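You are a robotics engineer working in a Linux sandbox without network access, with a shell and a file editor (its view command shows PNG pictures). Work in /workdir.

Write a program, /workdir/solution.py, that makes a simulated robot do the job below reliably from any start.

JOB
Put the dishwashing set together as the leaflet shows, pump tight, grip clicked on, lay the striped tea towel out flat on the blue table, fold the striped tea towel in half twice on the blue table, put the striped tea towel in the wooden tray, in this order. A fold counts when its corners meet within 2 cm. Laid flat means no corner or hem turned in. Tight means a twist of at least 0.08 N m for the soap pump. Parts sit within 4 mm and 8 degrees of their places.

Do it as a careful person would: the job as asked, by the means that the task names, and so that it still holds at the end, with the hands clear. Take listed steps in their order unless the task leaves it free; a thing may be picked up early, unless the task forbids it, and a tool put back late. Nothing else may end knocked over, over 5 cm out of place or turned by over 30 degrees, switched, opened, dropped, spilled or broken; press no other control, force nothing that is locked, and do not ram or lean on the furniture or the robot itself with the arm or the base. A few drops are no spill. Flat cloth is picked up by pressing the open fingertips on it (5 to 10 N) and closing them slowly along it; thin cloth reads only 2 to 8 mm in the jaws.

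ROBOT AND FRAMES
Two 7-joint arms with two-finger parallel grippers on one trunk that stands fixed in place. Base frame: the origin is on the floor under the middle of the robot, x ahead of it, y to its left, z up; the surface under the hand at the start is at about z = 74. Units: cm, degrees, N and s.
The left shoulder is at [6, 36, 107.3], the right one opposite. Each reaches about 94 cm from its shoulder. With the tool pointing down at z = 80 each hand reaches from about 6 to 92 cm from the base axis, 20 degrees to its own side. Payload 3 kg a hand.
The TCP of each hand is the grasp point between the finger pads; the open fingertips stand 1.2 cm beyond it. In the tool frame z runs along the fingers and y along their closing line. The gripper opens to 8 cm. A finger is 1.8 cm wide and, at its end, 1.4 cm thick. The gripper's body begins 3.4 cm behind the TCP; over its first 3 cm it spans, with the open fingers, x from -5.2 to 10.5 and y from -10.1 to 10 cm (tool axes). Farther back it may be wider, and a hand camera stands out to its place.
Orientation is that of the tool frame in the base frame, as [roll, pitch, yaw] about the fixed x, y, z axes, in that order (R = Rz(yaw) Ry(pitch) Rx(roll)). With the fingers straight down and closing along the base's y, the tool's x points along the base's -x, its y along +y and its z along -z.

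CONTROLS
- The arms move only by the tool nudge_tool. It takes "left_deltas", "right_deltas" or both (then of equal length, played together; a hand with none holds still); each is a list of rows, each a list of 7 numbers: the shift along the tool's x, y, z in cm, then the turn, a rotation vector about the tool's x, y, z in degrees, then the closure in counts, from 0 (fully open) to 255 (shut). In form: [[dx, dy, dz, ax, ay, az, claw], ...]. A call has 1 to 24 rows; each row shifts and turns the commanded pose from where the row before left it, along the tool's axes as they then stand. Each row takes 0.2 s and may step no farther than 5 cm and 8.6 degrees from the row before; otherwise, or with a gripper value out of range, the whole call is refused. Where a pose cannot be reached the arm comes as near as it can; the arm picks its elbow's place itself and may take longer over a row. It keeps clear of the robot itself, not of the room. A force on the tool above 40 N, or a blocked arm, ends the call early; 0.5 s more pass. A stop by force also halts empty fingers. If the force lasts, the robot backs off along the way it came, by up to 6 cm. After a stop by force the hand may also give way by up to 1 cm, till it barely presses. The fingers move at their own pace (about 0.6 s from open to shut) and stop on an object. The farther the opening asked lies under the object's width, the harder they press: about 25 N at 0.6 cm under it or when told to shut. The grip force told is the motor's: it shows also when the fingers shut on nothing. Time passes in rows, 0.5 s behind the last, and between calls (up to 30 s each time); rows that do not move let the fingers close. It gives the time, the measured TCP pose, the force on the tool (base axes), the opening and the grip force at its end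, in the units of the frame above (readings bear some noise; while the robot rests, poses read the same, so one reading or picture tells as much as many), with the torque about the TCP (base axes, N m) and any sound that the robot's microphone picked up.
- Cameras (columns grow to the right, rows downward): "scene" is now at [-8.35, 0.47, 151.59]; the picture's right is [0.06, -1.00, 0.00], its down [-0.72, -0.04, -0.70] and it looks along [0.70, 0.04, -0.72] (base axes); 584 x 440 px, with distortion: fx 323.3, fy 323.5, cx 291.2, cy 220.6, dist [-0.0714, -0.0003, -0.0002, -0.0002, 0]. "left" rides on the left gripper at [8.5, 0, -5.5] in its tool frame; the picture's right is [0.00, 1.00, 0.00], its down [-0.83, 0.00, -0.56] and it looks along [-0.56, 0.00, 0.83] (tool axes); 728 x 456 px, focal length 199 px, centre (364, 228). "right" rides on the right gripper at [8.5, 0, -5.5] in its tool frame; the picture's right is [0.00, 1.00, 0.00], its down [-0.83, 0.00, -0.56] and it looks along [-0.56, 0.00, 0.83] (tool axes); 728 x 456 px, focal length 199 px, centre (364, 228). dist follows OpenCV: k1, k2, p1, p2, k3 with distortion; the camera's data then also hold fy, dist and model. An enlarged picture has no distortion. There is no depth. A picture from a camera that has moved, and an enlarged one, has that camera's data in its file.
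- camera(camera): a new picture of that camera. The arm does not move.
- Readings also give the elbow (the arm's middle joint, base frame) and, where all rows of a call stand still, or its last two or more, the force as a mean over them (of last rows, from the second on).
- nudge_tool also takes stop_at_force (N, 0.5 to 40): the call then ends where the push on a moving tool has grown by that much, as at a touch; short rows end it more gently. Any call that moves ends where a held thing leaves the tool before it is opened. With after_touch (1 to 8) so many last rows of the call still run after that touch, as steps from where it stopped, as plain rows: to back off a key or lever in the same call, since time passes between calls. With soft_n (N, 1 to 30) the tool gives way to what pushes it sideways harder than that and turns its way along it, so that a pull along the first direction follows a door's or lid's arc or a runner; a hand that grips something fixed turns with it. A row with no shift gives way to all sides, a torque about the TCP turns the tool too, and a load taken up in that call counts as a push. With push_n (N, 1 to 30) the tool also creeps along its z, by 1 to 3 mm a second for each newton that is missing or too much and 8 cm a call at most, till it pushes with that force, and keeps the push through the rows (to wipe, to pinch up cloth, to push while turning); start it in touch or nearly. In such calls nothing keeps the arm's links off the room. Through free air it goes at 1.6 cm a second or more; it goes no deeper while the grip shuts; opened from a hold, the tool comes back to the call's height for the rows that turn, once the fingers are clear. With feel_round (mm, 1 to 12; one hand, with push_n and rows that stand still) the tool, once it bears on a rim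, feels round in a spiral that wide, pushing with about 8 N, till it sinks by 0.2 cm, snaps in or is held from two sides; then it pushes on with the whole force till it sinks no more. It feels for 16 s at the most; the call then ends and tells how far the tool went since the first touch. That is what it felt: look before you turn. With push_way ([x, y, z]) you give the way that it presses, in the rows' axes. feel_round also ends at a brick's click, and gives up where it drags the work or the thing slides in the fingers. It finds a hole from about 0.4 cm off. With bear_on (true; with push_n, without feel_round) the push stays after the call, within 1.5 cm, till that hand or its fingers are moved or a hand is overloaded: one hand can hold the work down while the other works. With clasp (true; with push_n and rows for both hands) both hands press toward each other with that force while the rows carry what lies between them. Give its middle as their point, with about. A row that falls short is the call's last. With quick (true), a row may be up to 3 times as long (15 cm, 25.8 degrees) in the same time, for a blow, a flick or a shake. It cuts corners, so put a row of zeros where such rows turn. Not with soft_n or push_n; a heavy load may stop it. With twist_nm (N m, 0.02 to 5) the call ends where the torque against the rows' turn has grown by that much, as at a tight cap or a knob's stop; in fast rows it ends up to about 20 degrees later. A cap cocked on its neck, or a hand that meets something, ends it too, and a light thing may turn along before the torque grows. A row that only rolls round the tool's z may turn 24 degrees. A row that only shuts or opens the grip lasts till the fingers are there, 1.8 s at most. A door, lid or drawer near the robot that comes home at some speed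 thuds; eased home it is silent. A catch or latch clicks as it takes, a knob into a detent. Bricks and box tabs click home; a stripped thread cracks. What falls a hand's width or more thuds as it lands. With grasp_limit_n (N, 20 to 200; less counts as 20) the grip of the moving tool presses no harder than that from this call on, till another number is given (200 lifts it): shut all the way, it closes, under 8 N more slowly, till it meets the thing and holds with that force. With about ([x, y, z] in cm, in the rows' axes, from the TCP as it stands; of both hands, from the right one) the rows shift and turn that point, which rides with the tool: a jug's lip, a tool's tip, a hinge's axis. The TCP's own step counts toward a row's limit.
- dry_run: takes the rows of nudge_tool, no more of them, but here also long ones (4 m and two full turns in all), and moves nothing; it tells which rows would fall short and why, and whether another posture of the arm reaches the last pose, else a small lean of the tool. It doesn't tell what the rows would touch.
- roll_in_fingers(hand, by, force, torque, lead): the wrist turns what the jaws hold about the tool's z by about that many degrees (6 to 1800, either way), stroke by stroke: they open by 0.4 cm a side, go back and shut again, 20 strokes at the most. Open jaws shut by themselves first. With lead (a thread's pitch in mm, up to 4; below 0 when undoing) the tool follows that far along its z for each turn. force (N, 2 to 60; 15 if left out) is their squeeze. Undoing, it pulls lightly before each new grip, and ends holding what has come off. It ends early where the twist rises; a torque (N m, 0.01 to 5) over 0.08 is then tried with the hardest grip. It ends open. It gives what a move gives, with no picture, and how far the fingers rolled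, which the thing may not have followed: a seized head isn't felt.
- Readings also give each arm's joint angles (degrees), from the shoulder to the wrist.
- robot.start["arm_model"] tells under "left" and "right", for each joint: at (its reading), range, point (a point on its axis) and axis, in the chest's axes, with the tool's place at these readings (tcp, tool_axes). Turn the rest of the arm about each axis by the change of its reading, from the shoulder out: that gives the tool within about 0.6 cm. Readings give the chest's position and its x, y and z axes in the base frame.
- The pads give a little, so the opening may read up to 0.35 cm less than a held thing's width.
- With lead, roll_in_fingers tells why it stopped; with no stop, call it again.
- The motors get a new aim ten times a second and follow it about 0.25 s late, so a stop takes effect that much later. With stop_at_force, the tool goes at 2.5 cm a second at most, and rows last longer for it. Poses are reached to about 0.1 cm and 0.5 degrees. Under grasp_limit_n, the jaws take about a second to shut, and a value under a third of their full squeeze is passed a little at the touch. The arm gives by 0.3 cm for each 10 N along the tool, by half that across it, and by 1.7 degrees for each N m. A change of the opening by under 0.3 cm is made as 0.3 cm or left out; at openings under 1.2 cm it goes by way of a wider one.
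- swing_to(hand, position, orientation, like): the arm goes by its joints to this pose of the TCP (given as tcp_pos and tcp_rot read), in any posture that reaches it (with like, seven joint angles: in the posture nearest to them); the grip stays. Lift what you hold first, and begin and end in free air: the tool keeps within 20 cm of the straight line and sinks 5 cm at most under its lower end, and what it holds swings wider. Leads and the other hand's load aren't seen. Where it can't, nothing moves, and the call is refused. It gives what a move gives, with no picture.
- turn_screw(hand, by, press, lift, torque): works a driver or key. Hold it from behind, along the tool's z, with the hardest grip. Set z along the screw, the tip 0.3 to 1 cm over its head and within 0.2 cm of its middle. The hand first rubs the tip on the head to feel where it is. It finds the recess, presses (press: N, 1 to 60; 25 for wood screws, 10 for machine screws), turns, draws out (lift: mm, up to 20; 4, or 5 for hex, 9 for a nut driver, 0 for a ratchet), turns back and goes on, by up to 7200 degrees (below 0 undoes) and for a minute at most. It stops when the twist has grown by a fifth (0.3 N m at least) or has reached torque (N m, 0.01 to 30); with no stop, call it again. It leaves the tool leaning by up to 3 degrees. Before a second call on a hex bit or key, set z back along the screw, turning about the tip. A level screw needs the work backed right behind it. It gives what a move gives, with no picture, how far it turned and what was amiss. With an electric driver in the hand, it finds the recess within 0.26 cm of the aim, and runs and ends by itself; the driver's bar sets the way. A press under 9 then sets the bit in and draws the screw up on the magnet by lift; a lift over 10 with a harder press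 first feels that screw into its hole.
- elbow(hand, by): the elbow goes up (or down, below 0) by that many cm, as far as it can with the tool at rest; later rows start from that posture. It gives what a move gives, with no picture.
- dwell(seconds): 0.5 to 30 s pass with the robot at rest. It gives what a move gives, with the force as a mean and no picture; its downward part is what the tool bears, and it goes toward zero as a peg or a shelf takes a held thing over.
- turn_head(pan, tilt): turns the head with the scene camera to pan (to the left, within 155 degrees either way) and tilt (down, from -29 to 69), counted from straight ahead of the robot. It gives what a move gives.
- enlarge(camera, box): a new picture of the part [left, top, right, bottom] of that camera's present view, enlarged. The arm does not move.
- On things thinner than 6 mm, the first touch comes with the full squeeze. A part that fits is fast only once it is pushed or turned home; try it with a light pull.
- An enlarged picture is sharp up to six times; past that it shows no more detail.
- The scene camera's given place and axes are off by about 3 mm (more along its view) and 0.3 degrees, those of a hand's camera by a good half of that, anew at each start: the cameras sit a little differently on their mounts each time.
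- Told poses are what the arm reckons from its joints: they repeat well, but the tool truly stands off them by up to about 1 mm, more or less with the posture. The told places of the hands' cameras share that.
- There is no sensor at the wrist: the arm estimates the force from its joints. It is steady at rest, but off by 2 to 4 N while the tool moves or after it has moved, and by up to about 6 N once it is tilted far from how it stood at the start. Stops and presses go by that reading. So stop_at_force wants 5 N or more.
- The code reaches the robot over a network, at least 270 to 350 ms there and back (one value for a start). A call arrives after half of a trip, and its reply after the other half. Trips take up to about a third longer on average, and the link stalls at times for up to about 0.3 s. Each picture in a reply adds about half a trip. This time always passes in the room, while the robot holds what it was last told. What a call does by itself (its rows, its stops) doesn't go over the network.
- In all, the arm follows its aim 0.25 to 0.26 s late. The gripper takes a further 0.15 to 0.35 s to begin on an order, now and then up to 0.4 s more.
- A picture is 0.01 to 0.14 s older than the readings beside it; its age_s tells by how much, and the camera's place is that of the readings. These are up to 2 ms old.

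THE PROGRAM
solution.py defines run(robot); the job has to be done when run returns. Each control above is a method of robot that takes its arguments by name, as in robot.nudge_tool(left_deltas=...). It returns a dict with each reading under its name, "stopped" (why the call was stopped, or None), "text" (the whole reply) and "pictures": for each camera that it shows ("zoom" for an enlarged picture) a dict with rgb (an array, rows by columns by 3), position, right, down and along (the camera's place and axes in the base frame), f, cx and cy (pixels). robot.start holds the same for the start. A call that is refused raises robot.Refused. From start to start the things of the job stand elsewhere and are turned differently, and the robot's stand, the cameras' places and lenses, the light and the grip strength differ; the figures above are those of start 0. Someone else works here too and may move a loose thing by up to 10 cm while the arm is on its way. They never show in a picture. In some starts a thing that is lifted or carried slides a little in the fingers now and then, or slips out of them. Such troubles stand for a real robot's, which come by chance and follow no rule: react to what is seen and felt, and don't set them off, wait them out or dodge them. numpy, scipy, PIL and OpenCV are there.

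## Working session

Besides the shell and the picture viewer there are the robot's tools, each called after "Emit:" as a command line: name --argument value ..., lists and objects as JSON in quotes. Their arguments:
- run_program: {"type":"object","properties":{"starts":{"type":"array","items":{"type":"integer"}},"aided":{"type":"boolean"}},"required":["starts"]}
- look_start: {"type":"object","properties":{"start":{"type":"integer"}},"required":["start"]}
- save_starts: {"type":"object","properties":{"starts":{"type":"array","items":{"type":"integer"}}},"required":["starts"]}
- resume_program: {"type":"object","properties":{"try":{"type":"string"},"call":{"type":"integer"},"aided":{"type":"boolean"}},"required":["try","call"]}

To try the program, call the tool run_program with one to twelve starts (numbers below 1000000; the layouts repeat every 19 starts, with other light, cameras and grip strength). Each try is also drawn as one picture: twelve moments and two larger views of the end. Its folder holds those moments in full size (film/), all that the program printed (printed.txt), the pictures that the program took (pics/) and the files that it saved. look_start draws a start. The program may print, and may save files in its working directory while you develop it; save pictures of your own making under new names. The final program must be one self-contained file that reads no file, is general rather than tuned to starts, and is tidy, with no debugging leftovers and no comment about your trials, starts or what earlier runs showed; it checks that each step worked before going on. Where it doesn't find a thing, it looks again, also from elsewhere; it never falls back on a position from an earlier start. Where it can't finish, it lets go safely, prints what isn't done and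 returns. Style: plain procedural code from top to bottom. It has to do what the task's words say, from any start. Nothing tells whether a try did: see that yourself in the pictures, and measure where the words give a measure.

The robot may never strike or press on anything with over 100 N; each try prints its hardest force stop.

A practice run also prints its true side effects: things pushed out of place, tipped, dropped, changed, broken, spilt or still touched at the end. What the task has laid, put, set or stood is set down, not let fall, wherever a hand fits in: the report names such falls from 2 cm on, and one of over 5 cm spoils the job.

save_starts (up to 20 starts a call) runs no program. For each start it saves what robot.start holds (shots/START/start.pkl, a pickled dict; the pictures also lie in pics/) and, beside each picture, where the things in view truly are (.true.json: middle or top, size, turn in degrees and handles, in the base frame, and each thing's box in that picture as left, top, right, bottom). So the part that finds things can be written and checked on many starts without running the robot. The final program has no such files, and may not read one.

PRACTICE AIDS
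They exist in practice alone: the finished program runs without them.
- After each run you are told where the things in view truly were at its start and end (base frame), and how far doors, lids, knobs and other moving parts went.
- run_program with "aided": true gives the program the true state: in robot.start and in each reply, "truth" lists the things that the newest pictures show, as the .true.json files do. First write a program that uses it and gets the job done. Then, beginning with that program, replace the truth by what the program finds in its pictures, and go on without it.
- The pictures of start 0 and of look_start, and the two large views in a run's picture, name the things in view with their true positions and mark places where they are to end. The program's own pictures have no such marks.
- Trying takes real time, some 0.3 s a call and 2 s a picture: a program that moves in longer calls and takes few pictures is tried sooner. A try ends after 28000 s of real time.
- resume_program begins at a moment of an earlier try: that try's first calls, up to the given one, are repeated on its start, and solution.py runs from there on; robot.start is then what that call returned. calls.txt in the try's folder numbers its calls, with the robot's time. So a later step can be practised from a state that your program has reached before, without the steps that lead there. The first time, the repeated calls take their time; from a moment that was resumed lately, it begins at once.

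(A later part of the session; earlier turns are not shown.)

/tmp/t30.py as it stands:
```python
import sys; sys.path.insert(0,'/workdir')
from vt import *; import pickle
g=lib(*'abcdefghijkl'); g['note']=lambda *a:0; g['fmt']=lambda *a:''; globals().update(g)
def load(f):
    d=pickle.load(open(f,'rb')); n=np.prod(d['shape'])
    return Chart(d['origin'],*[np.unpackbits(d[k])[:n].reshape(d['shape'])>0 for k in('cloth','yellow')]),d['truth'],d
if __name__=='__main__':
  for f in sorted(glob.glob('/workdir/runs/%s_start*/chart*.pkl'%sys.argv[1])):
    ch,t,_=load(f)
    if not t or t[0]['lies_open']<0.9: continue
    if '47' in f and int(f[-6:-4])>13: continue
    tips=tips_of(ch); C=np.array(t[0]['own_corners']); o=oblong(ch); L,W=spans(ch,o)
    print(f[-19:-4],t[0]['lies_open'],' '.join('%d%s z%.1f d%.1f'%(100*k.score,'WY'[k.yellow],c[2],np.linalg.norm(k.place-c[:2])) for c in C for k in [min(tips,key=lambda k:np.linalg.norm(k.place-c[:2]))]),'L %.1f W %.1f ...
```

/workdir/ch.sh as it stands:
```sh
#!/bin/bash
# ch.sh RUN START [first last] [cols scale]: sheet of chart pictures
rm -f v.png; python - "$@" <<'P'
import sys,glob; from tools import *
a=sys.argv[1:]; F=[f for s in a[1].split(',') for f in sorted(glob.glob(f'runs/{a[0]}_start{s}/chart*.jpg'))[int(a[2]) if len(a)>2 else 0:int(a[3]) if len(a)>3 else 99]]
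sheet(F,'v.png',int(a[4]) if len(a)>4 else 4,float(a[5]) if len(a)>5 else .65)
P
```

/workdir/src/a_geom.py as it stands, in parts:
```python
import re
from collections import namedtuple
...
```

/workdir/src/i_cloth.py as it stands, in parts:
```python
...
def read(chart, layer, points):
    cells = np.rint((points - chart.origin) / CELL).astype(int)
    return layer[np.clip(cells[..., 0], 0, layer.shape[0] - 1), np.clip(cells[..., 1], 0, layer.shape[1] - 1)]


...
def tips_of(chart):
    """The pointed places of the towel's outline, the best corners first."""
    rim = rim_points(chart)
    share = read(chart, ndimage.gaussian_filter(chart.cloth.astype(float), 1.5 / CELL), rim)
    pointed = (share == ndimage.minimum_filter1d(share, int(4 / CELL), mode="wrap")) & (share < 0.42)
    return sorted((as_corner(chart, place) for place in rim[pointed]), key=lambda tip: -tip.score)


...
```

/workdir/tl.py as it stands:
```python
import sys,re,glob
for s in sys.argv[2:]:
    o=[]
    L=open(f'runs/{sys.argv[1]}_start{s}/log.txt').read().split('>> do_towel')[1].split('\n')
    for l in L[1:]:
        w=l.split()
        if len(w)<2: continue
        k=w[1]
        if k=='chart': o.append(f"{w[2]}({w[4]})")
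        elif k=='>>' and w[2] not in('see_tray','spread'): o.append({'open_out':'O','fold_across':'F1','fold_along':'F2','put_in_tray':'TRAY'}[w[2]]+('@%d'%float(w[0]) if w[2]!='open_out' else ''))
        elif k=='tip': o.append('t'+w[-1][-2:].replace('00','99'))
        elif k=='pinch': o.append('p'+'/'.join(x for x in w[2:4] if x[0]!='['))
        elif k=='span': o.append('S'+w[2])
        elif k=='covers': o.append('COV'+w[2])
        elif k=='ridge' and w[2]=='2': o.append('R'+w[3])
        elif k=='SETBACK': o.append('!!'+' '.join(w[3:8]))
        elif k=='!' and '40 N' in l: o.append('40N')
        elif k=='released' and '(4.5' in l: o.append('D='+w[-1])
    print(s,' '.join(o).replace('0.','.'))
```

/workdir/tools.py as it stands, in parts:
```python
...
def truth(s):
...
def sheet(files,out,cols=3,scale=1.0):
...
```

```bash
cd /workdir; python tl.py 067 58 61 62 63 66 67 68 71 72 73 74 75 2>&1 | cut -c1-1500; nproc; free -g
```

```text
58 #0(.23) O t57 p.88 #1(.46) O t70 p.24 #2(.54) O t88 p.64 #3(.51) t99 p.2 S52.2 #4(.44) t28 p.24 S41.1 COV.47 #5(.54) t46 p.44 S47.0 #6(.46) O t96 p.31 #7(.37) t88 p.26 S5.9 #8(.58) t99 p.26 S53.5 #9(.48) t62 p.26 S45.1 #10(.88) O t99 p.26 #11(.38) t82 p.42 S52.4 #12(.29) t51 p.2 S45.5 #13(.55) t96 p.33 S53.8 #14(.36) O t99 p.29 #15(.43) t56 p.2 S51.4 #16(.59) t94 p.57 S43.0 COV1.00 #17(1.05) F1@1462
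61 #0(.18) O t34 p.81 #1(.34) O t62 p.45 #2(.58) O t99 p.17 #3(.37) t33 p.31 S47.5 #4(.53) t99 p.42 S42.2 COV1.00 #5(1.03) F1@852 p.28/.25 #6(.52) F2@937 p.76 R.56 D=1.71 #7(.27) TRAY@1024 p.39 #8(.26)
62 #0(.21) O t85 p.13 p.32 #1(.46) t53 p.23 S46.6 #2(.56) t91 p.23 S45.3 #3(.82) t97 p.31 S48.3 #4(.60) O t99 p.25 #5(.42) t99 p.29 S5.8 #6(.58) t96 p.0 p.58 S43.0 COV.98 #7(1.04) F1@892 p.25/.25 #8(.53) F2@976 p.4 R.49 D=1.42 #9(.26) TRAY@1066 p.38 #10(.26)
63 #0(.24) O t91 p.4 #1(.28) O t92 p.24 #2(.51) t75 p.32 S51.8 #3(.45) t95 p.0 p.0 p.24 S41.6 COV.38 #4(.42) t42 p.28 S46.4 #5(.50) O t97 p.16 #6(.40) t96 p.0 p.24 S51.9 #7(.57) t97 p.24 S43.2 COV1.00 #8(1.04) F1@970 p.24/.24 #9(.53) F2@1062 p.48 R.28 R.6 D=3.60 #10(.28) O t88 p.16 #11(.50) t94 p.32 S45.3 #12(.60) t79 p.0 p.24 S5.2 #13(.57) t97 p.28 S45.2 #14(.77) O t99 p.32 #15(.47) t91 p.0 p.12 p.16 S46.3 #16(.88) t99
66 #0(.25) O t82 p1.22 #1(.56) O t99 p.25 #2(.39) t82 p.67 S47.9 #3(.61) t99 p.0 p.25 S52.3 #4(.36) t36 p.28 S43.5 COV.60 #5(.54) O t97 p.64 #6(.47) t87 p.57 S51.2 #7(.60) t36 p.6 S42.2 COV.54 #8(.43) t47 p.69 S42.3 COV.61 #9(.54) O t72 p.23 #10(.35) !!left hand cannot get at #11(.33) O t55 p.57 #12(.24) O t50 p.62 #13(.27) O t81 p.28 #14(.37) t96 p.69 S51.3 #15(.27) t34 p1.22 S44.4 COV.51 #16(.43) t78 p.69 S49.2 #17(.50) O t56 p.25 #18(.55) O t47 p.23
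67 #0(.22) O t72 p.7 #1(.44) t83 p.26 S43.8 COV.41 #2(.54) t68 p.59 S47.8 #3(.39) t67 p1.26 !!towel slipped or was held #4(.24) O t90 p.31 #5(.34) t32 p.78 S32.9 #6(.40) t85 p.56 S41.1 !!towel slipped or was held !!towel was not seen !!towel was not seen !!towel was not seen !!towel was not seen
68 #0(.22) O t42 p.81 #1(.30) O t99 p.6 #2(.36) O t56 p.29 #3(.32) O t97 p.65 #4(.37) O t99 p.21 #5(.51) t92 p.31 S49.6 #6(.51) t67 p.57 S49.6 #7(.47) t97 p.18 S43.3 COV1.00 #8(1.04) F1@970 p.26/.26 #9(.53) O t91 p.1 p.91 #10(.28) O t99 p.23 #11(.42) t99 p.47 S5.9 #12(.24) t97 p.26 S51.4 #13(.47) t99 p.23 S41.2 COV1.00 #14(1.04) F1@1313 p.7/.26 #15(.53) F2@1402 p.49 R.6 D=1.58
71 #0(.19) O t32 p.33 #1(.40) O t79 p.27 #2(.41) t99 p.3 S49.4 #3(.45) t46 p1.08 S43.9 COV.04 #4(.24) t45 40N p.27 S47.4 #5(.44) O t45 p.36 #6(.37) O t37 p.33 #7(.26) O t33 p.24 !!towel slipped or was held #8(.25) O t70 p.42 #9(.34) O t75 p.39 #10(.40) t64 p.27 S54.0 #11(.53) t92 p.3 S44.4 COV1.00 #12(1.04) F1@1190 !!right hand fell short #13(1.02) F1@1251 !!right hand fell short #14(1.02) F1@1312 !!right hand fell short #15(1.02) F1@1373 !!right hand fell short #16(1.02) F1@1435 !!right hand fell short #17(1.02) F1@1495 !!right hand fell short #18(1.02) F1@1556 !!right hand fell short #19(1.02) F1@1615
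72 #0(.22) O t65 p.68 #1(.32) O t97 p.0 p.29 #2(.43) t78 p.23 S44.1 COV.66 #3(.59) t83 p.26 S52.7 #4(.55) t61 p.16 S52.6 #5(.57) O t97 p.32 #6(.40) t92 p.23 S51.6 #7(.31) t29 p.11 p.21 S49.9 #8(.40) t37 p.53 S47.2 #9(.28) O t91 p.63 #10(.34) t99 p.3 S42.4 COV.61 #11(.48) t89 p.26 S36.3 #12(.53) t99 p.4 S41.3 COV.40 #13(.41) p.24/.53 S44.5 COV1.00 #14(1.04) F1@1391 p.26/.26 #15(.53) F2@1489 p.38 R.24
73 #0(.20) O t55 p.0 p.17 #1(.51) O t99 p.22 #2(.60) t72 p.28 S45.4 #3(.60) t35 p.67 S41.4 COV.32 #4(.45) t91 p.2 S48.7 #5(.61) O t99 p.28 #6(.50) t29 p.25 S39.5 #7(.59) t60 p.28 S49.9 #8(.49) t97 p.25 S43.1 COV1.00 #9(1.03) p.28/.2 S43.8 COV1.00 #10(1.04) 40N 40N p.25/.0 p.25 S43.8 COV1.00 #11(1.04) 40N 40N p.25/.0 40N 40N 40N p.2 S44.2 COV.94 #12(1.05) p.25/.17 S43.9 COV1.00 #13(1.05) 40N 40N p.25/.2 S43.9 COV1.00 #14(1.04) 40N p.25/.25 S44.1 COV1.00 #15(1.05) p.25/.25 S43.3 COV1.00
74 #0(.22) O t29 p.37 #1(.20) O t36 p.63 #2(.35) O t99 p.74 #3(.49) p1.63/.81 S53.2 COV.42 #4(.39) O t69 p.26 #5(.46) O t46 p.63 #6(.37) O t74 p.74 #7(.51) t61 p.26 S43.3 COV.66 #8(.56) t75 40N p.78 S44.5 COV.57 #9(.52) t99 p.7 S49.4 #10(.45) O t73 p.78 #11(.45) t50 p.15 S46.6 #12(.59) t69 40N p1.55 S53.7 #13(.44) t94 40N p.0 p.0 p.0 !!fingers got no good hold #14(.44) O t85 p.59 #15(.25) t52 p.67 S43.7
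75 #0(.19) O t36 p.69 #1(.36) O t58 p.87 #2(.38) O t97 p.25 #3(.39) t99 p.3 S47.9 #4(.49) t99 p.29 S42.4 COV1.00 #5(1.03) O t93 p.16 #6(.46) t65 p.21 S51.6 #7(.51) t80 p.37 S49.3 #8(.41) t88 p.2 S48.1 #9(.53) p.29/.18 S42.8 COV1.00 #10(1.05) F1@1148 p.26/.25 #11(.54) O t97 p.2 #12(.40) t39 p.72 S29.5 #13(.32) t49 !!left hand fell short #14(.35) O t97 p.29 #15(.48) t58 p.28 S52.8 #16(.55) t94 p.28 S42.9 COV1.00 #17(1.05) F1@1488 p.34/.25
2
               total        used        free      shared  buff/cache   available
Mem:               3           0           3           0           0           3
Swap:              0           0           0
```

```bash
cd /workdir; cat > /tmp/t40.py <<'E'
exec(open('/tmp/t30.py').read().split("if __name__")[0])
import re
# for each chart: true corners, exposure, context
rows=[]
for d in sorted(glob.glob('/workdir/runs/067_start*')):
    L=open(d+'/log.txt').read().split('>> do_towel')[1].split('\n'); ctx='start'; 
    ev=[]
    for l in L[1:]:
        w=l.split()
        if len(w)<2: continue
        if w[1]=='chart': ev.append(dict(n=int(w[2][1:]),ctx=ctx,area=float(w[4]),held=held if ctx not in('start','free') else None)); 
        elif w[1]=='span': ctx='S'+w[2]; ev[-1]['span']=w[2]
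        elif w[1]=='>>' and w[2]=='open_out': ctx='string'; ev[-1]['O']=1
        elif w[1]=='released' and "'right'" in l: ctx='free' if 0 else ctx; held=False; ev[-1]['rel']=1
        elif w[1]=='take' and w[2]=='right': held=True
        elif w[1]=='tip': ev[-1]['tip']=np.array([float(x) for x in re.findall(r'-?[\d.]+',l.split('tip')[1])])
    for e in ev:
        f=d+'/chart%02d.pkl'%e['n']
        if not os.path.exists(f): continue
        ch,t,D=load(f)
        if not t or e['area']>0.95: continue
        C=np.array(t[0]['own_corners']); tips=tips_of(ch)
        sc=[max([k.score for k in tips if np.linalg.norm(k.place-c[:2])<2.2],default=-1) for c in C]
        e.update(C=C,sc=sc,s=d.split('start')[1],tips=tips); rows.append(e)
pickle.dump([{k:v for k,v in e.items() if k!='tips'} for e in rows],open('/tmp/rows.pkl','wb'))
for e in rows:
    if not e['held']: continue
    C=e['C']; a=np.argmax(C[:,2]-0.1*C[:,1])
    o=[a^1,3-a,a^2] 
    ch='' if 'tip' not in e else ('?LSD'[1+[np.linalg.norm(C[k,:2]-e['tip'][:2]) for k in o].index(min(np.linalg.norm(C[k,:2]-e['tip'][:2]) for k in o))]+'%.0f'%min(np.linalg.norm(C[k,:2]-e['tip'][:2]) for k in o))
    print(e['s'],e['n'],e['ctx'],e['area'],' '.join('%s%3d@%2.0f'%(n,100*e['sc'][k],np.linalg.norm(C[k,:2]-C[a,:2])) for n,k in zip('LSD',o)).replace('-100',' --'),'->',ch,e.get('span',''))
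E
sed -i 's/^import re$/import re,os/' /tmp/t40.py; python - <<'E'
import pickle,numpy as np
d=pickle.load(open('/workdir/runs/067_start61/chart05.pkl','rb')); print(d['truth'])
E
python /tmp/t40.py
```

```text
[{'name': 'striped tea towel', 'centre': [58.5, 9.5, 74.1], 'corners': [[72.5, -14.0, 74.1], [75.1, 30.9, 74.1], [44.3, 32.4, 74.1], [41.0, -11.6, 74.5]], 'top_z': 75.0, 'own_corners': [[44.3, 32.4, 74.1], [75.1, 30.9, 74.1], [72.5, -14.0, 74.1], [41.0, -11.6, 74.5]], 'lies_open': 1.0}]
58 3 string 0.51 L --@16 S --@36 D100@41 -> D0 52.2
58 4 S52.2 0.44 L100@20 S100@37 D --@46 -> D3 41.1
58 5 S41.1 0.54 L100@21 S100@34 D 30@45 -> D4 47.0
58 7 string 0.37 L --@19 S --@35 D --@46 -> D4 50.9
58 8 S50.9 0.58 L100@21 S --@40 D100@50 -> D0 53.5
58 9 S53.5 0.48 L100@20 S 62@40 D 17@50 -> S1 45.1
58 11 string 0.38 L --@17 S --@28 D --@43 -> D3 52.4
58 12 S52.4 0.29 L --@21 S --@35 D 19@51 -> S6 45.5
58 13 S45.5 0.55 L --@18 S --@41 D 95@51 -> D0 53.8
58 15 string 0.43 L --@18 S --@28 D 55@40 -> D2 51.4
58 16 S51.4 0.59 L 70@21 S 93@42 D --@41 -> S0 43.0
61 3 string 0.37 L 51@20 S 35@25 D 33@44 -> D2 47.5
61 4 S47.5 0.53 L100@17 S100@39 D 28@45 -> S0 42.2
62 1 string 0.46 L --@12 S --@38 D 37@47 -> S12 46.6
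62 2 S46.6 0.56 L 96@15 S 90@44 D 93@49 -> S0 45.3
62 3 S45.3 0.82 L --@17 S 96@44 D --@50 -> S0 48.3
62 5 string 0.42 L --@21 S --@32 D100@44 -> D0 50.8
62 6 S50.8 0.58 L --@22 S 95@42 D 38@52 -> S1 43.0
63 2 string 0.51 L --@17 S --@25 D 75@45 -> D0 51.8
63 3 S51.8 0.45 L100@22 S 95@38 D 19@41 -> S0 41.6
63 4 S41.6 0.42 L 96@25 S --@42 D 42@45 -> D1 46.4
63 6 string 0.4 L --@19 S --@35 D 95@41 -> D0 51.9
63 7 S51.9 0.57 L --@17 S 96@37 D 83@47 -> S0 43.2
63 11 string 0.5 L --@15 S --@35 D --@33 -> S10 45.3
63 12 S45.3 0.6 L --@15 S 78@44 D 70@48 -> S2 50.2
63 13 S50.2 0.57 L 14@11 S 96@42 D 95@45 -> S1 45.2
63 15 string 0.47 L 52@20 S --@35 D 90@40 -> D0 46.3
63 16 S46.3 0.88 L --@20 S --@43 D100@46 -> D2 
66 2 string 0.39 L --@19 S 50@32 D 32@39 -> D9 47.9
66 3 S47.9 0.61 L 72@22 S 49@44 D100@53 -> D0 52.3
66 4 S52.3 0.36 L 84@19 S --@40 D 35@49 -> D1 43.5
66 6 string 0.47 L --@19 S --@22 D 86@45 -> D0 51.2
66 7 S51.2 0.6 L 95@21 S --@38 D --@49 -> D2 42.2
66 8 S42.2 0.43 L --@24 S 33@37 D 46@49 -> D2 42.3
66 10 string 0.35 L --@ 9 S 58@14 D 66@24 ->  
66 14 string 0.37 L --@12 S --@31 D 95@38 -> D0 51.3
66 15 S51.3 0.27 L 46@23 S --@33 D 33@51 -> D0 44.4
66 16 S44.4 0.43 L --@22 S --@35 D 77@50 -> D1 49.2
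67 1 string 0.44 L --@13 S 56@28 D --@21 -> D11 43.8
67 2 S43.8 0.54 L100@ 9 S100@37 D 67@41 -> D1 47.8
67 3 S47.8 0.39 L 93@13 S 87@38 D 67@42 -> D1 
67 5 string 0.34 L --@16 S --@22 D --@25 -> D2 32.9
67 6 S32.9 0.4 L --@20 S 85@36 D 38@34 -> S1 41.1
68 5 string 0.51 L --@15 S --@43 D --@48 -> D4 49.6
68 6 S49.6 0.51 L 86@19 S 93@43 D --@47 -> D3 49.6
68 7 S49.6 0.47 L100@15 S 96@42 D --@46 -> S0 43.3
68 11 string 0.42 L --@20 S 19@33 D100@41 -> D0 50.9
68 12 S50.9 0.24 L --@11 S --@37 D 96@42 -> D0 51.4
68 13 S51.4 0.47 L 96@16 S100@39 D 28@41 -> S0 41.2
71 2 string 0.41 L 48@19 S --@26 D100@33 -> D0 49.4
71 3 S49.4 0.45 L --@24 S 91@40 D 71@46 -> D6 43.9
71 4 S43.9 0.24 L --@21 S100@33 D 45@47 -> D1 47.4
71 10 string 0.4 L --@23 S --@31 D 64@51 -> D0 54.0
71 11 S54.0 0.53 L --@24 S 91@43 D 66@52 -> S1 44.4
72 2 string 0.43 L 44@22 S 78@40 D 78@49 -> S0 44.1
72 3 S44.1 0.59 L 83@24 S 96@42 D 95@51 -> D10 52.7
72 4 S52.7 0.55 L 82@25 S 59@41 D 90@50 -> D7 52.6
72 6 string 0.4 L --@18 S --@27 D 91@40 -> D0 51.6
72 7 S51.6 0.31 L --@21 S 36@34 D 29@52 -> D0 49.9
72 8 S49.9 0.4 L 29@21 S100@43 D 37@49 -> D0 47.2
72 10 string 0.34 L --@14 S --@24 D100@34 -> D0 42.4
72 11 S42.4 0.48 L100@11 S 88@34 D 42@44 -> S0 36.3
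72 12 S36.3 0.53 L --@ 8 S --@38 D100@36 -> D1 41.3
73 2 string 0.6 L --@14 S --@40 D 71@44 -> D1 45.4
73 3 S45.4 0.6 L 93@19 S --@42 D 62@44 -> D7 41.4
73 4 S41.4 0.45 L 96@22 S --@43 D 52@46 -> D11 48.7
73 6 string 0.5 L 86@17 S --@35 D --@35 -> S5 39.5
73 7 S39.5 0.59 L 88@23 S --@43 D --@38 -> S8 49.9
73 8 S49.9 0.49 L100@24 S 96@43 D --@36 -> S0 43.1
74 7 string 0.51 L 50@ 8 S --@33 D 28@38 -> S3 43.3
74 8 S43.3 0.56 L --@ 9 S --@44 D --@45 -> S9 44.5
74 9 S44.5 0.52 L --@10 S --@44 D100@45 -> D0 49.4
74 11 string 0.45 L --@22 S --@35 D 50@44 -> D0 46.6
74 12 S46.6 0.59 L --@25 S --@37 D 68@52 -> D1 53.7
74 13 S53.7 0.44 L 23@25 S 93@42 D 35@51 -> S0 
74 15 string 0.25 L --@26 S --@43 D 87@48 -> S7 43.7
75 3 string 0.39 L --@16 S --@26 D100@38 -> D0 47.9
75 4 S47.9 0.49 L --@21 S100@42 D 85@45 -> S0 42.4
75 6 string 0.46 L --@20 S --@32 D 64@38 -> D1 51.6
75 7 S51.6 0.51 L100@20 S 92@34 D 80@40 -> D1 49.3
75 8 S49.3 0.41 L100@21 S 87@40 D 36@43 -> S0 48.1
75 12 string 0.4 L 38@20 S --@ 6 D 17@20 -> L1 29.5
75 13 S29.5 0.32 L --@21 S 96@ 6 D --@23 -> D2 
75 15 string 0.48 L --@17 S --@27 D 58@51 -> D0 52.8
75 16 S52.8 0.55 L100@22 S 93@41 D 44@49 -> S1 42.9
```

```bash
cd /workdir; ./ch.sh 067 67,74 0 7 5 .6; grep -v "way\|REAL" runs/067_start67/log.txt | sed -n '/do_towel/,$p' | cut -c1-190 | head -60
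```

```text
 583.7 >> do_towel
 583.7 >> see_tray
 591.5 find tray 0.63 e[0.46 -0.75 0.00]
 604.2 chart #0 area 0.22 [61.8 -11.2 75.4] [73.0 -6.7 75.2] [60.3 -4.8 78.3] [48.2 -20.4 74.1] open 0.19 top 81.4 D 28.35
 604.2 flat [1.7 2.1 1.1 1.5] 2.9 16.5
 604.2 >> open_out
 604.2 tip [44.4 -18.9] 0.72
 610.0 take right [47.1 -15.2 75.3 -20.0 -0.0 0.0] 2.5 5.0
 619.3 pressed r z75.49 F6.6
 621.7 pinch 0.7 [61.8 -11.2 75.4] [73.0 -6.7 75.2] [60.2 -4.7 78.3] [49.0 -17.6 74.1] open 0.17 top 81.1 D 26.38
 641.9 chart #1 area 0.44 [48.6 -4.2 74.1] [42.8 3.1 74.1] [46.5 -24.9 76.3] [51.2 -36.5 74.6] open 0.38 top 84.3 D 40.48
 641.9 tip [57.8 1.9] 0.83
 641.9 take left [53.3 1.4 75.3 -100.0 -0.0 -0.0] -2.5 5.0
 652.3 pressed l z75.46 F7.3
 654.9 pinch 0.26 [48.3 -4.0 74.1] [42.7 2.9 74.1] [46.5 -25.7 76.5] [51.2 -36.5 74.6] open 0.35 top 84.3 D 40.31
 665.0 span 43.8 [-0.9, -3.3, 0.5] [-0.4, 5.1, 0.3] [51.2 16.1 99.1] [50.1 20.7 100.6] [49.3 -23.2 95.3] [52.2 -22.7 104.2] open 0.16 top 114.2 D 44.23
 666.1 >> spread
 673.0 covers 0.41
 673.0   cover False [51.8 17.0 74.1] [46.3 21.8 74.1] [52.8 -22.9 74.1] [44.5 -19.2 75.9] open 0.45 top 79.7 D 45.17
 678.5 released ('left',) {} [51.6 16.6 74.1] [46.3 21.4 74.1] [52.9 -23.2 74.1] [44.6 -19.4 75.8] open 0.49 top 79.7 D 45.09
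 682.6 chart #2 area 0.54 [51.6 16.6 74.1] [46.3 21.4 74.1] [52.9 -23.2 74.1] [44.6 -19.5 75.8] open 0.49 top 79.7 D 45.09
 682.6 tip [46.2 21.9] 0.68
 682.6 take left [42.1 19.9 75.3 -80.0 -0.0 -0.0] -2.5 5.0
 693.1 pressed l z75.41 F10.5
 695.7 pinch 0.59 [49.4 17.8 74.1] [43.4 19.6 74.1] [52.9 -23.1 74.1] [44.7 -19.5 75.8] open 0.47 top 79.7 D 43.74
 706.2 span 47.8 [-0.7, -5.1, -1.8] [0.9, 3.2, -0.8] [50.9 10.1 97.1] [53.6 18.3 111.6] [51.1 -22.2 97.6] [53.0 -27.1 104.5] open 0.21 top 114.4 D 45.96
 719.1 released ('left',) {} [52.9 10.8 74.9] [63.4 15.8 74.2] [49.6 -22.8 74.1] [61.9 -25.9 74.1] open 0.35 top 81.2 D 41.73
 723.2 chart #3 area 0.39 [52.9 10.8 74.9] [63.4 15.8 74.2] [49.6 -22.8 74.1] [61.9 -25.9 74.1] open 0.35 top 81.2 D 41.73
 723.2 tip [64.0 16.1] 0.67
 723.2 take left [61.1 12.6 75.3 -55.0 -0.0 -0.0] -2.5 5.0
 732.6 pressed l z75.56 F7.3
 735.7 pinch 1.26 [53.2 9.9 76.1] [62.0 13.0 74.1] [49.6 -22.8 74.1] [61.9 -25.9 74.1] open 0.33 top 81.2 D 38.90
 746.9    ! nudge_tool stopped in row 4 (left hand): the held thing left the tool; the commanded pose is now the measured one []
 746.9 SETBACK the towel slipped or was held fast: stopped in row 4 (left hand): the held thing left the tool; the commanded pose is now the measured one
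 751.9 released ('right', 'left') {} [48.6 -30.4 74.6] [47.1 -19.2 74.1] [49.4 -35.3 74.6] [46.4 -27.4 76.3] open 0.19 top 84.7 D 16.27
 751.9 >> see_tray
 765.1 find tray 0.47 e[0.38 0.08 0.00]
 775.8 chart #4 area 0.24 [48.6 -30.4 74.6] [47.1 -19.2 74.1] [49.4 -35.3 74.6] [46.4 -27.4 76.3] open 0.19 top 84.7 D 16.27
 775.8 flat [3.0 2.6 1.0 0.1] 12.4 9.2
 775.8 >> open_out
 775.8 tip [47.2 -19.1] 0.90
 781.4 take right [51.7 -20.0 75.3 95.0 -0.0 -0.0] -2.5 5.0
 790.1 pressed r z75.38 F7.8
 792.6 pinch 0.31 [48.6 -30.3 74.6] [52.0 -18.7 74.1] [49.5 -35.2 74.6] [46.4 -27.2 76.4] open 0.19 top 84.2 D 16.70
 812.4 chart #5 area 0.34 [53.3 -21.1 76.7] [49.7 -36.2 80.4] [53.3 -14.3 74.6] [54.8 -11.9 74.6] open 0.29 top 83.7 D 25.50
 812.4 tip [57.0 -10.9] 0.32
 812.4 take left [53.6 -15.6 75.3 -18.6 0.0 0.0] -2.5 5.0
 821.6 pressed l z76.24 F8.0
 824.6 pinch 0.78 [53.3 -21.3 76.3] [49.8 -36.1 80.3] [52.7 -17.0 74.5] [53.6 -15.1 74.6] open 0.27 top 83.7 D 22.09
 837.2 span 32.9 [0.3, -4.4, -1.1] [1.2, 4.5, -0.8] [50.1 5.3 96.7] [51.8 -13.6 110.7] [55.7 10.8 88.0] [53.3 16.7 105.0] open 0.14 top 114.5 D 33.55
 850.2 released ('left',) {} [51.9 3.6 76.2] [39.9 -12.8 75.9] [63.2 14.0 74.8] [44.9 20.8 74.1] open 0.4 top 79.0 D 35.53
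 855.1 chart #6 area 0.40 [52.0 3.6 76.2] [39.9 -12.8 75.9] [63.2 14.0 74.8] [44.9 20.8 74.1] open 0.4 top 79.0 D 35.53
 855.1 tip [63.4 13.5] 0.85
 855.1 take left [59.2 15.0 75.3 -125.0 -0.0 -0.0] -2.5 5.0
 867.2 pressed l z75.39 F7.8
 869.6 pinch 0.56 [52.1 4.0 76.9] [39.8 -12.8 75.8] [59.4 16.0 74.1] [45.0 21.0 74.1] open 0.38 top 79.0 D 34.88
 881.7 span 41.1 [-1.7, -3.3, -2.2] [1.4, 3.2, -2.2] [53.5 1.7 108.3] [51.6 -22.5 110.6] [51.0 20.9 110.2] [44.7 15.1 90.7] open 0.2 top 114.4 D 43.41
 882.8 >> spread
 887.0    ! nudge_tool stopped in row 7 (left hand): the arm was blocked (forearm on something outside); the commanded pose is now the measured one []
 887.0 SETBACK the towel slipped or was held fast: stopped in row 7 (left hand): the arm was blocked (forearm on something outside); the commanded pose is now the measured one
```

View /workdir/v.png

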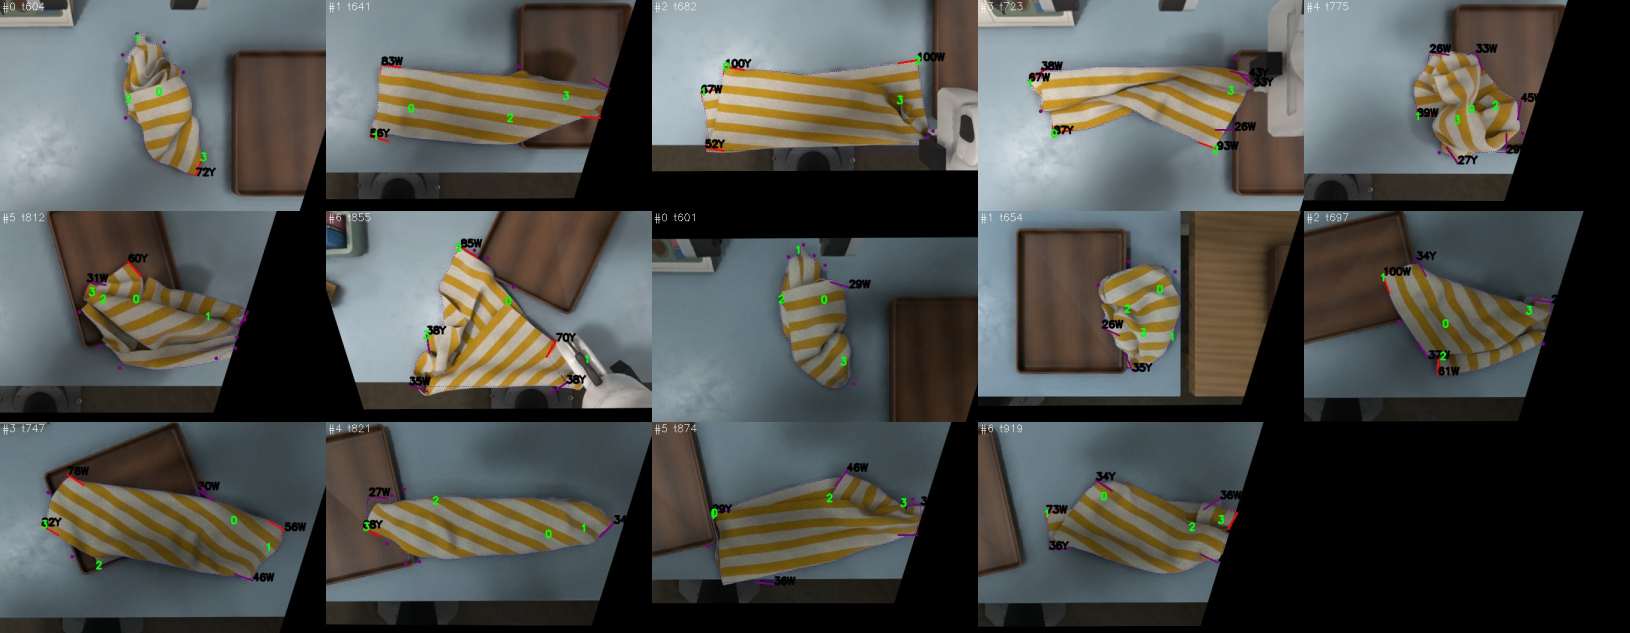

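```bash
cd /workdir; ls runs/067_start74 | head -80 | tr '\n' ' '; ls runs/067_start74/film; grep -v "way\|REAL" runs/067_start74/log.txt | sed -n '/do_towel/,$p' | cut -c1-170 | sed -n 3,26p; awk '$0~/ (66[0-9]|67[0-9]|68[0-9])\.[0-9]/' runs/067_start74/calls.txt | cut -c1-150 | head -20; grep -n '"tray"' src/b_models.py
```

```text
calls.txt chart00.jpg chart00.pkl chart01.jpg chart01.pkl chart02.jpg chart02.pkl chart03.jpg chart03.pkl chart04.jpg chart04.pkl chart05.jpg chart05.pkl chart06.jpg chart06.pkl chart07.jpg chart07.pkl chart08.jpg chart08.pkl chart09.jpg chart09.pkl chart10.jpg chart10.pkl chart11.jpg chart11.pkl chart12.jpg chart12.pkl chart13.jpg chart13.pkl chart14.jpg chart14.pkl chart15.jpg chart15.pkl film film.png log.txt pics printed.txt solution.py 00_0s.png
01_72s.png
02_120s.png
03_173s.png
04_247s.png
05_349s.png
06_435s.png
07_601s.png
08_827s.png
09_1031s.png
10_1209s.png
11_1356s.png
 588.1 find tray 0.78 e[-0.08 0.10 0.00]
 601.4 chart #0 area 0.22 [59.5 -12.6 74.1] [69.9 -7.3 75.4] [59.7 -3.8 77.6] [46.7 -16.7 77.6] open 0.19 top 81.2 D 25.13
 601.4 flat [0.9 4.7 0.3 1.9] 2.0 18.9
 601.4 >> open_out
 601.4 tip [62.2 -17.8] 0.29
 606.8 take right [59.6 -12.6 75.3 29.2 -0.0 -0.0] 2.5 5.0
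 616.5 pressed r z75.82 F7.7
 619.5 pinch 0.37 [59.4 -10.9 74.0] [67.2 -3.4 75.4] [58.6 -3.7 76.9] [45.8 -16.9 78.1] open 0.19 top 79.9 D 25.45
 639.1 released ('right',) {} [39.4 -13.7 74.1] [49.5 -32.6 79.0] [39.9 -31.4 78.0] [32.9 -31.8 77.0] open 0.18 top 96.3 D 21.98
 654.8 chart #1 area 0.20 [47.4 -55.3 74.1] [37.6 -57.9 74.1] [43.4 -48.5 76.8] [38.4 -51.7 74.1] open 0.18 top 81.9 D 11.37
 654.8 flat [2.7 0.1 1.5 1.0] 10.7 11.2
 654.8 >> open_out
 654.8 tip [30.6 -49.6] 0.36
 654.8 take right [36.1 -51.2 75.3 -103.8 -0.0 -0.0] 2.5 5.0
 665.7 pressed r z75.61 F7.0
 668.1 pinch 0.63 [48.0 -55.1 74.1] [38.6 -58.7 74.1] [43.5 -49.2 76.6] [38.7 -51.8 74.0] open 0.17 top 80.6 D 10.98
 690.4 released ('right',) {} [40.5 -22.7 74.1] [50.2 -9.7 74.6] [33.8 -22.2 74.1] [43.3 -40.0 74.1] open 0.32 top 81.1 D 31.08
 697.8 chart #2 area 0.35 [40.5 -22.7 74.1] [50.2 -9.7 74.6] [33.8 -22.2 74.1] [43.3 -40.0 74.1] open 0.32 top 81.1 D 31.08
 697.8 flat [3.0 4.6 3.0 0.4] 6.4 4.8
 697.8 >> open_out
 697.8 tip [50.8 -9.6] 1.00
 704.7 take right [51.2 -14.2 75.3 200.0 -0.0 -0.0] 2.5 5.0
 717.3 pressed r z75.89 F7.9
 719.8 pinch 0.74 [40.5 -22.7 74.1] [51.5 -13.0 74.6] [33.8 -22.2 74.1] [43.3 -40.0 74.1] open 0.31 top 80.8 D 28.22
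292 660.5 s nudge_tool
293 662.0 s nudge_tool
294 664.0 s nudge_tool
295 665.7 s nudge_tool
296 668.1 s nudge_tool
297 670.2 s nudge_tool
298 672.6 s nudge_tool
299 678.1 s nudge_tool
300 679.4 s nudge_tool
301 682.2 s nudge_tool
302 685.5 s nudge_tool
303 687.4 s nudge_tool
304 688.9 s nudge_tool
23:    "tray": model([solid([(0, 14.5, 11, 1.2), (2.2, 14.5, 11, 1.2)])], spacing=1.0),
51:    "tray": ((-0.7, 0.37, -0.44), (0.3, 0.07, 0.09)),
69:    "tray": [(UPRIGHT, range(0, 180, 6))],
```

```bash
cd /workdir; python - <<'E'
from tools import *
import glob
for s in (0,1,2,5,9,12,14,17):
    T=truth(s); t=[t for t in T if 'tray' in t['name']][0]; c=t.get('centre') or t['top']; f=c[0]-20; r=c[1]+11
    print(s,'front',round(f),'rim',round(r),[(t['name'][:9],round((t.get('centre') or t['top'])[0]-f),round((t.get('centre') or t['top'])[1]-r),t.get('yaw')) for t in T if any(k in t['name'] for k in('organ','stand','leaflet','towel'))])
sheet([sorted(glob.glob('runs/067_start%d/film/*'%s))[-1] for s in (61,67)],'v.png',2,1.0)
E
sed -n 1,60p src/h_set.py | head -5; grep -n "def \|organizer" src/h_set.py | head -60
```

```text
0 front 40 rim -21 [('stoneware', 32, 60, -86.0), ('striped t', 22, 12, None), ('pump stan', 17, 65, -88.0)]
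1 front 35 rim -31 [('stoneware', 32, 57, -100.0), ('striped t', 24, 17, None), ('pump stan', 20, 68, -100.0), ('leaflet', 50, 53, -89.0)]
2 front 40 rim -31 [('stoneware', 31, 53, -100.0), ('striped t', 27, 12, None), ('pump stan', 18, 65, -90.0), ('leaflet', 49, 58, -89.0)]
5 front 30 rim -26 [('stoneware', 32, 58, -76.0), ('striped t', 26, 16, None), ('pump stan', 17, 66, -89.0), ('leaflet', 50, 55, -90.0)]
9 front 40 rim -51 [('stoneware', 33, 56, 90.0), ('striped t', 21, 17, None), ('pump stan', 17, 65, -103.0)]
12 front 30 rim -41 [('stoneware', 32, 58, -86.0), ('striped t', 21, 18, None), ('leaflet', 49, 44, -90.0), ('pump stan', 18, 66, -86.0)]
14 front 25 rim -21 [('stoneware', 31, 50, -90.0), ('striped t', 24, 15, None), ('pump stan', 26, 68, -61.0), ('leaflet', 48, 46, -93.0)]
17 front 25 rim -26 [('stoneware', 33, 59, -98.0), ('striped t', 31, 16, None), ('pump stan', 17, 65, -89.0), ('leaflet', 50, 57, -90.0)]
# ---------------------------------------------------------------- the dishwashing set

# Each part's seat in the organizer's frame; the height of the rim that it has to pass; how far over its seat it is
# let go, where the fingers do not fit in with it or it has yet to be screwed down; and the things under it.
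Seat = namedtuple("Seat", "place rim over under")
3:# Each part's seat in the organizer's frame; the height of the rim that it has to pass; how far over its seat it is
7:    "insert": Seat((SQUARE_WELL, 0, WELL_FLOOR), 3.0, 0.0, ["organizer"]),
8:    "pink pad": Seat((SQUARE_WELL, 1.7, WELL_FLOOR + 0.4), 5.6, 0.0, ["organizer", "insert"]),
9:    "blue pad": Seat((SQUARE_WELL, -1.7, WELL_FLOOR + 0.4), 6.4, 0.0, ["organizer", "insert"]),
10:    "bottle": Seat((BOTTLE_WELL, 0, WELL_FLOOR), 3.0, 0.0, ["organizer"]),
12:    "cup": Seat((CUP_WELL, 0, WELL_FLOOR), 3.0, 0.25, ["organizer"]),
13:    "cake": Seat((CUP_WELL, 0, WELL_FLOOR + 0.4), 3.9, 1.8, ["organizer", "cup"]),
22:def seat_of(name):
23:    """Where the part belongs: in line with the part that takes it, which has some play in the organizer."""
24:    seat = world["things"]["organizer"] @ shift(*SEATS[name].place)
30:def hold_for(name, frame):
34:def plan_seating(name, frame):
38:def over_seat(name, put):
45:def organizer_stayed(name):
46:    """Sees from over the seat whether the organizer, or the bottle in it, has stayed. If not, it is found anew."""
47:    target = "bottle" if name == "pump" else "organizer"
54:        look_for("organizer", load(), [name])
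60:def press_down(force, rows=3, **options):
65:def lower_on_seat(name, put):
72:    if seat_in_view and not organizer_stayed(name):
95:def click_on():
103:def seen_on_seat(name):
106:    top = max(own_points(["organizer", *world["seated"]])[:, 2].max(), middle_of(name, seat)[2] + 3)
109:    others = bodies(name, "organizer", "cup")
119:def half_turn_grasp(spout):
126:def roll(angle, step, **options):
131:def screw_pump():
164:def twist_holds():
174:def make_room(name, suits):
181:def seat_part(name):
208:def leaves_room_for_towel(frame):
209:    return apply(frame, MODELS["organizer"]["points"])[:, 1].min() > spot(0, LEFT + 11)[1]
212:def organizer_places():
213:    """Frames for the organizer that leave room for the towel, the handiest first, each with the loose parts in its way."""
215:    points = MODELS["organizer"]["points"]
221:            place = shift(*centre) @ turn(z=heading(world["things"]["organizer"][:2, 0]) + yaw)
236:def could_be_filled(place):
237:    """Whether the hand would have room to put each part on its seat, were the organizer at this place."""
239:    world["things"] = {"stand": things["stand"], "leaflet": things["leaflet"], "organizer": place}
249:def out_of_organizers_way(part, frame):
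251:    return middle[1] < spot(0, LEFT + 2)[1] and np.linalg.norm(middle - middle_of("organizer")) > 17
254:def shift_organizer():
255:    """Carries the empty organizer, by its partition, to the end of the table. Loose parts in its way are moved first."""
257:        if leaves_room_for_towel(shift(y=2) @ world["things"]["organizer"]):
259:        takes, stuck = ways_to_take(PARTITION, sum(grasp_kinds(PARTITION), []), world["things"]["organizer"]), set()
260:        for place, in_way in organizer_places():
261:            change = place @ inverse(world["things"]["organizer"])
269:            if move_aside(in_way[0], out_of_organizers_way):
273:            make_room("organizer", out_of_organizers_way)
274:    raise Setback("there is no room for the organizer beside the towel's place")
277:def persist(step, hold):
292:def assemble():
293:    persist(shift_organizer, PARTITION)
```

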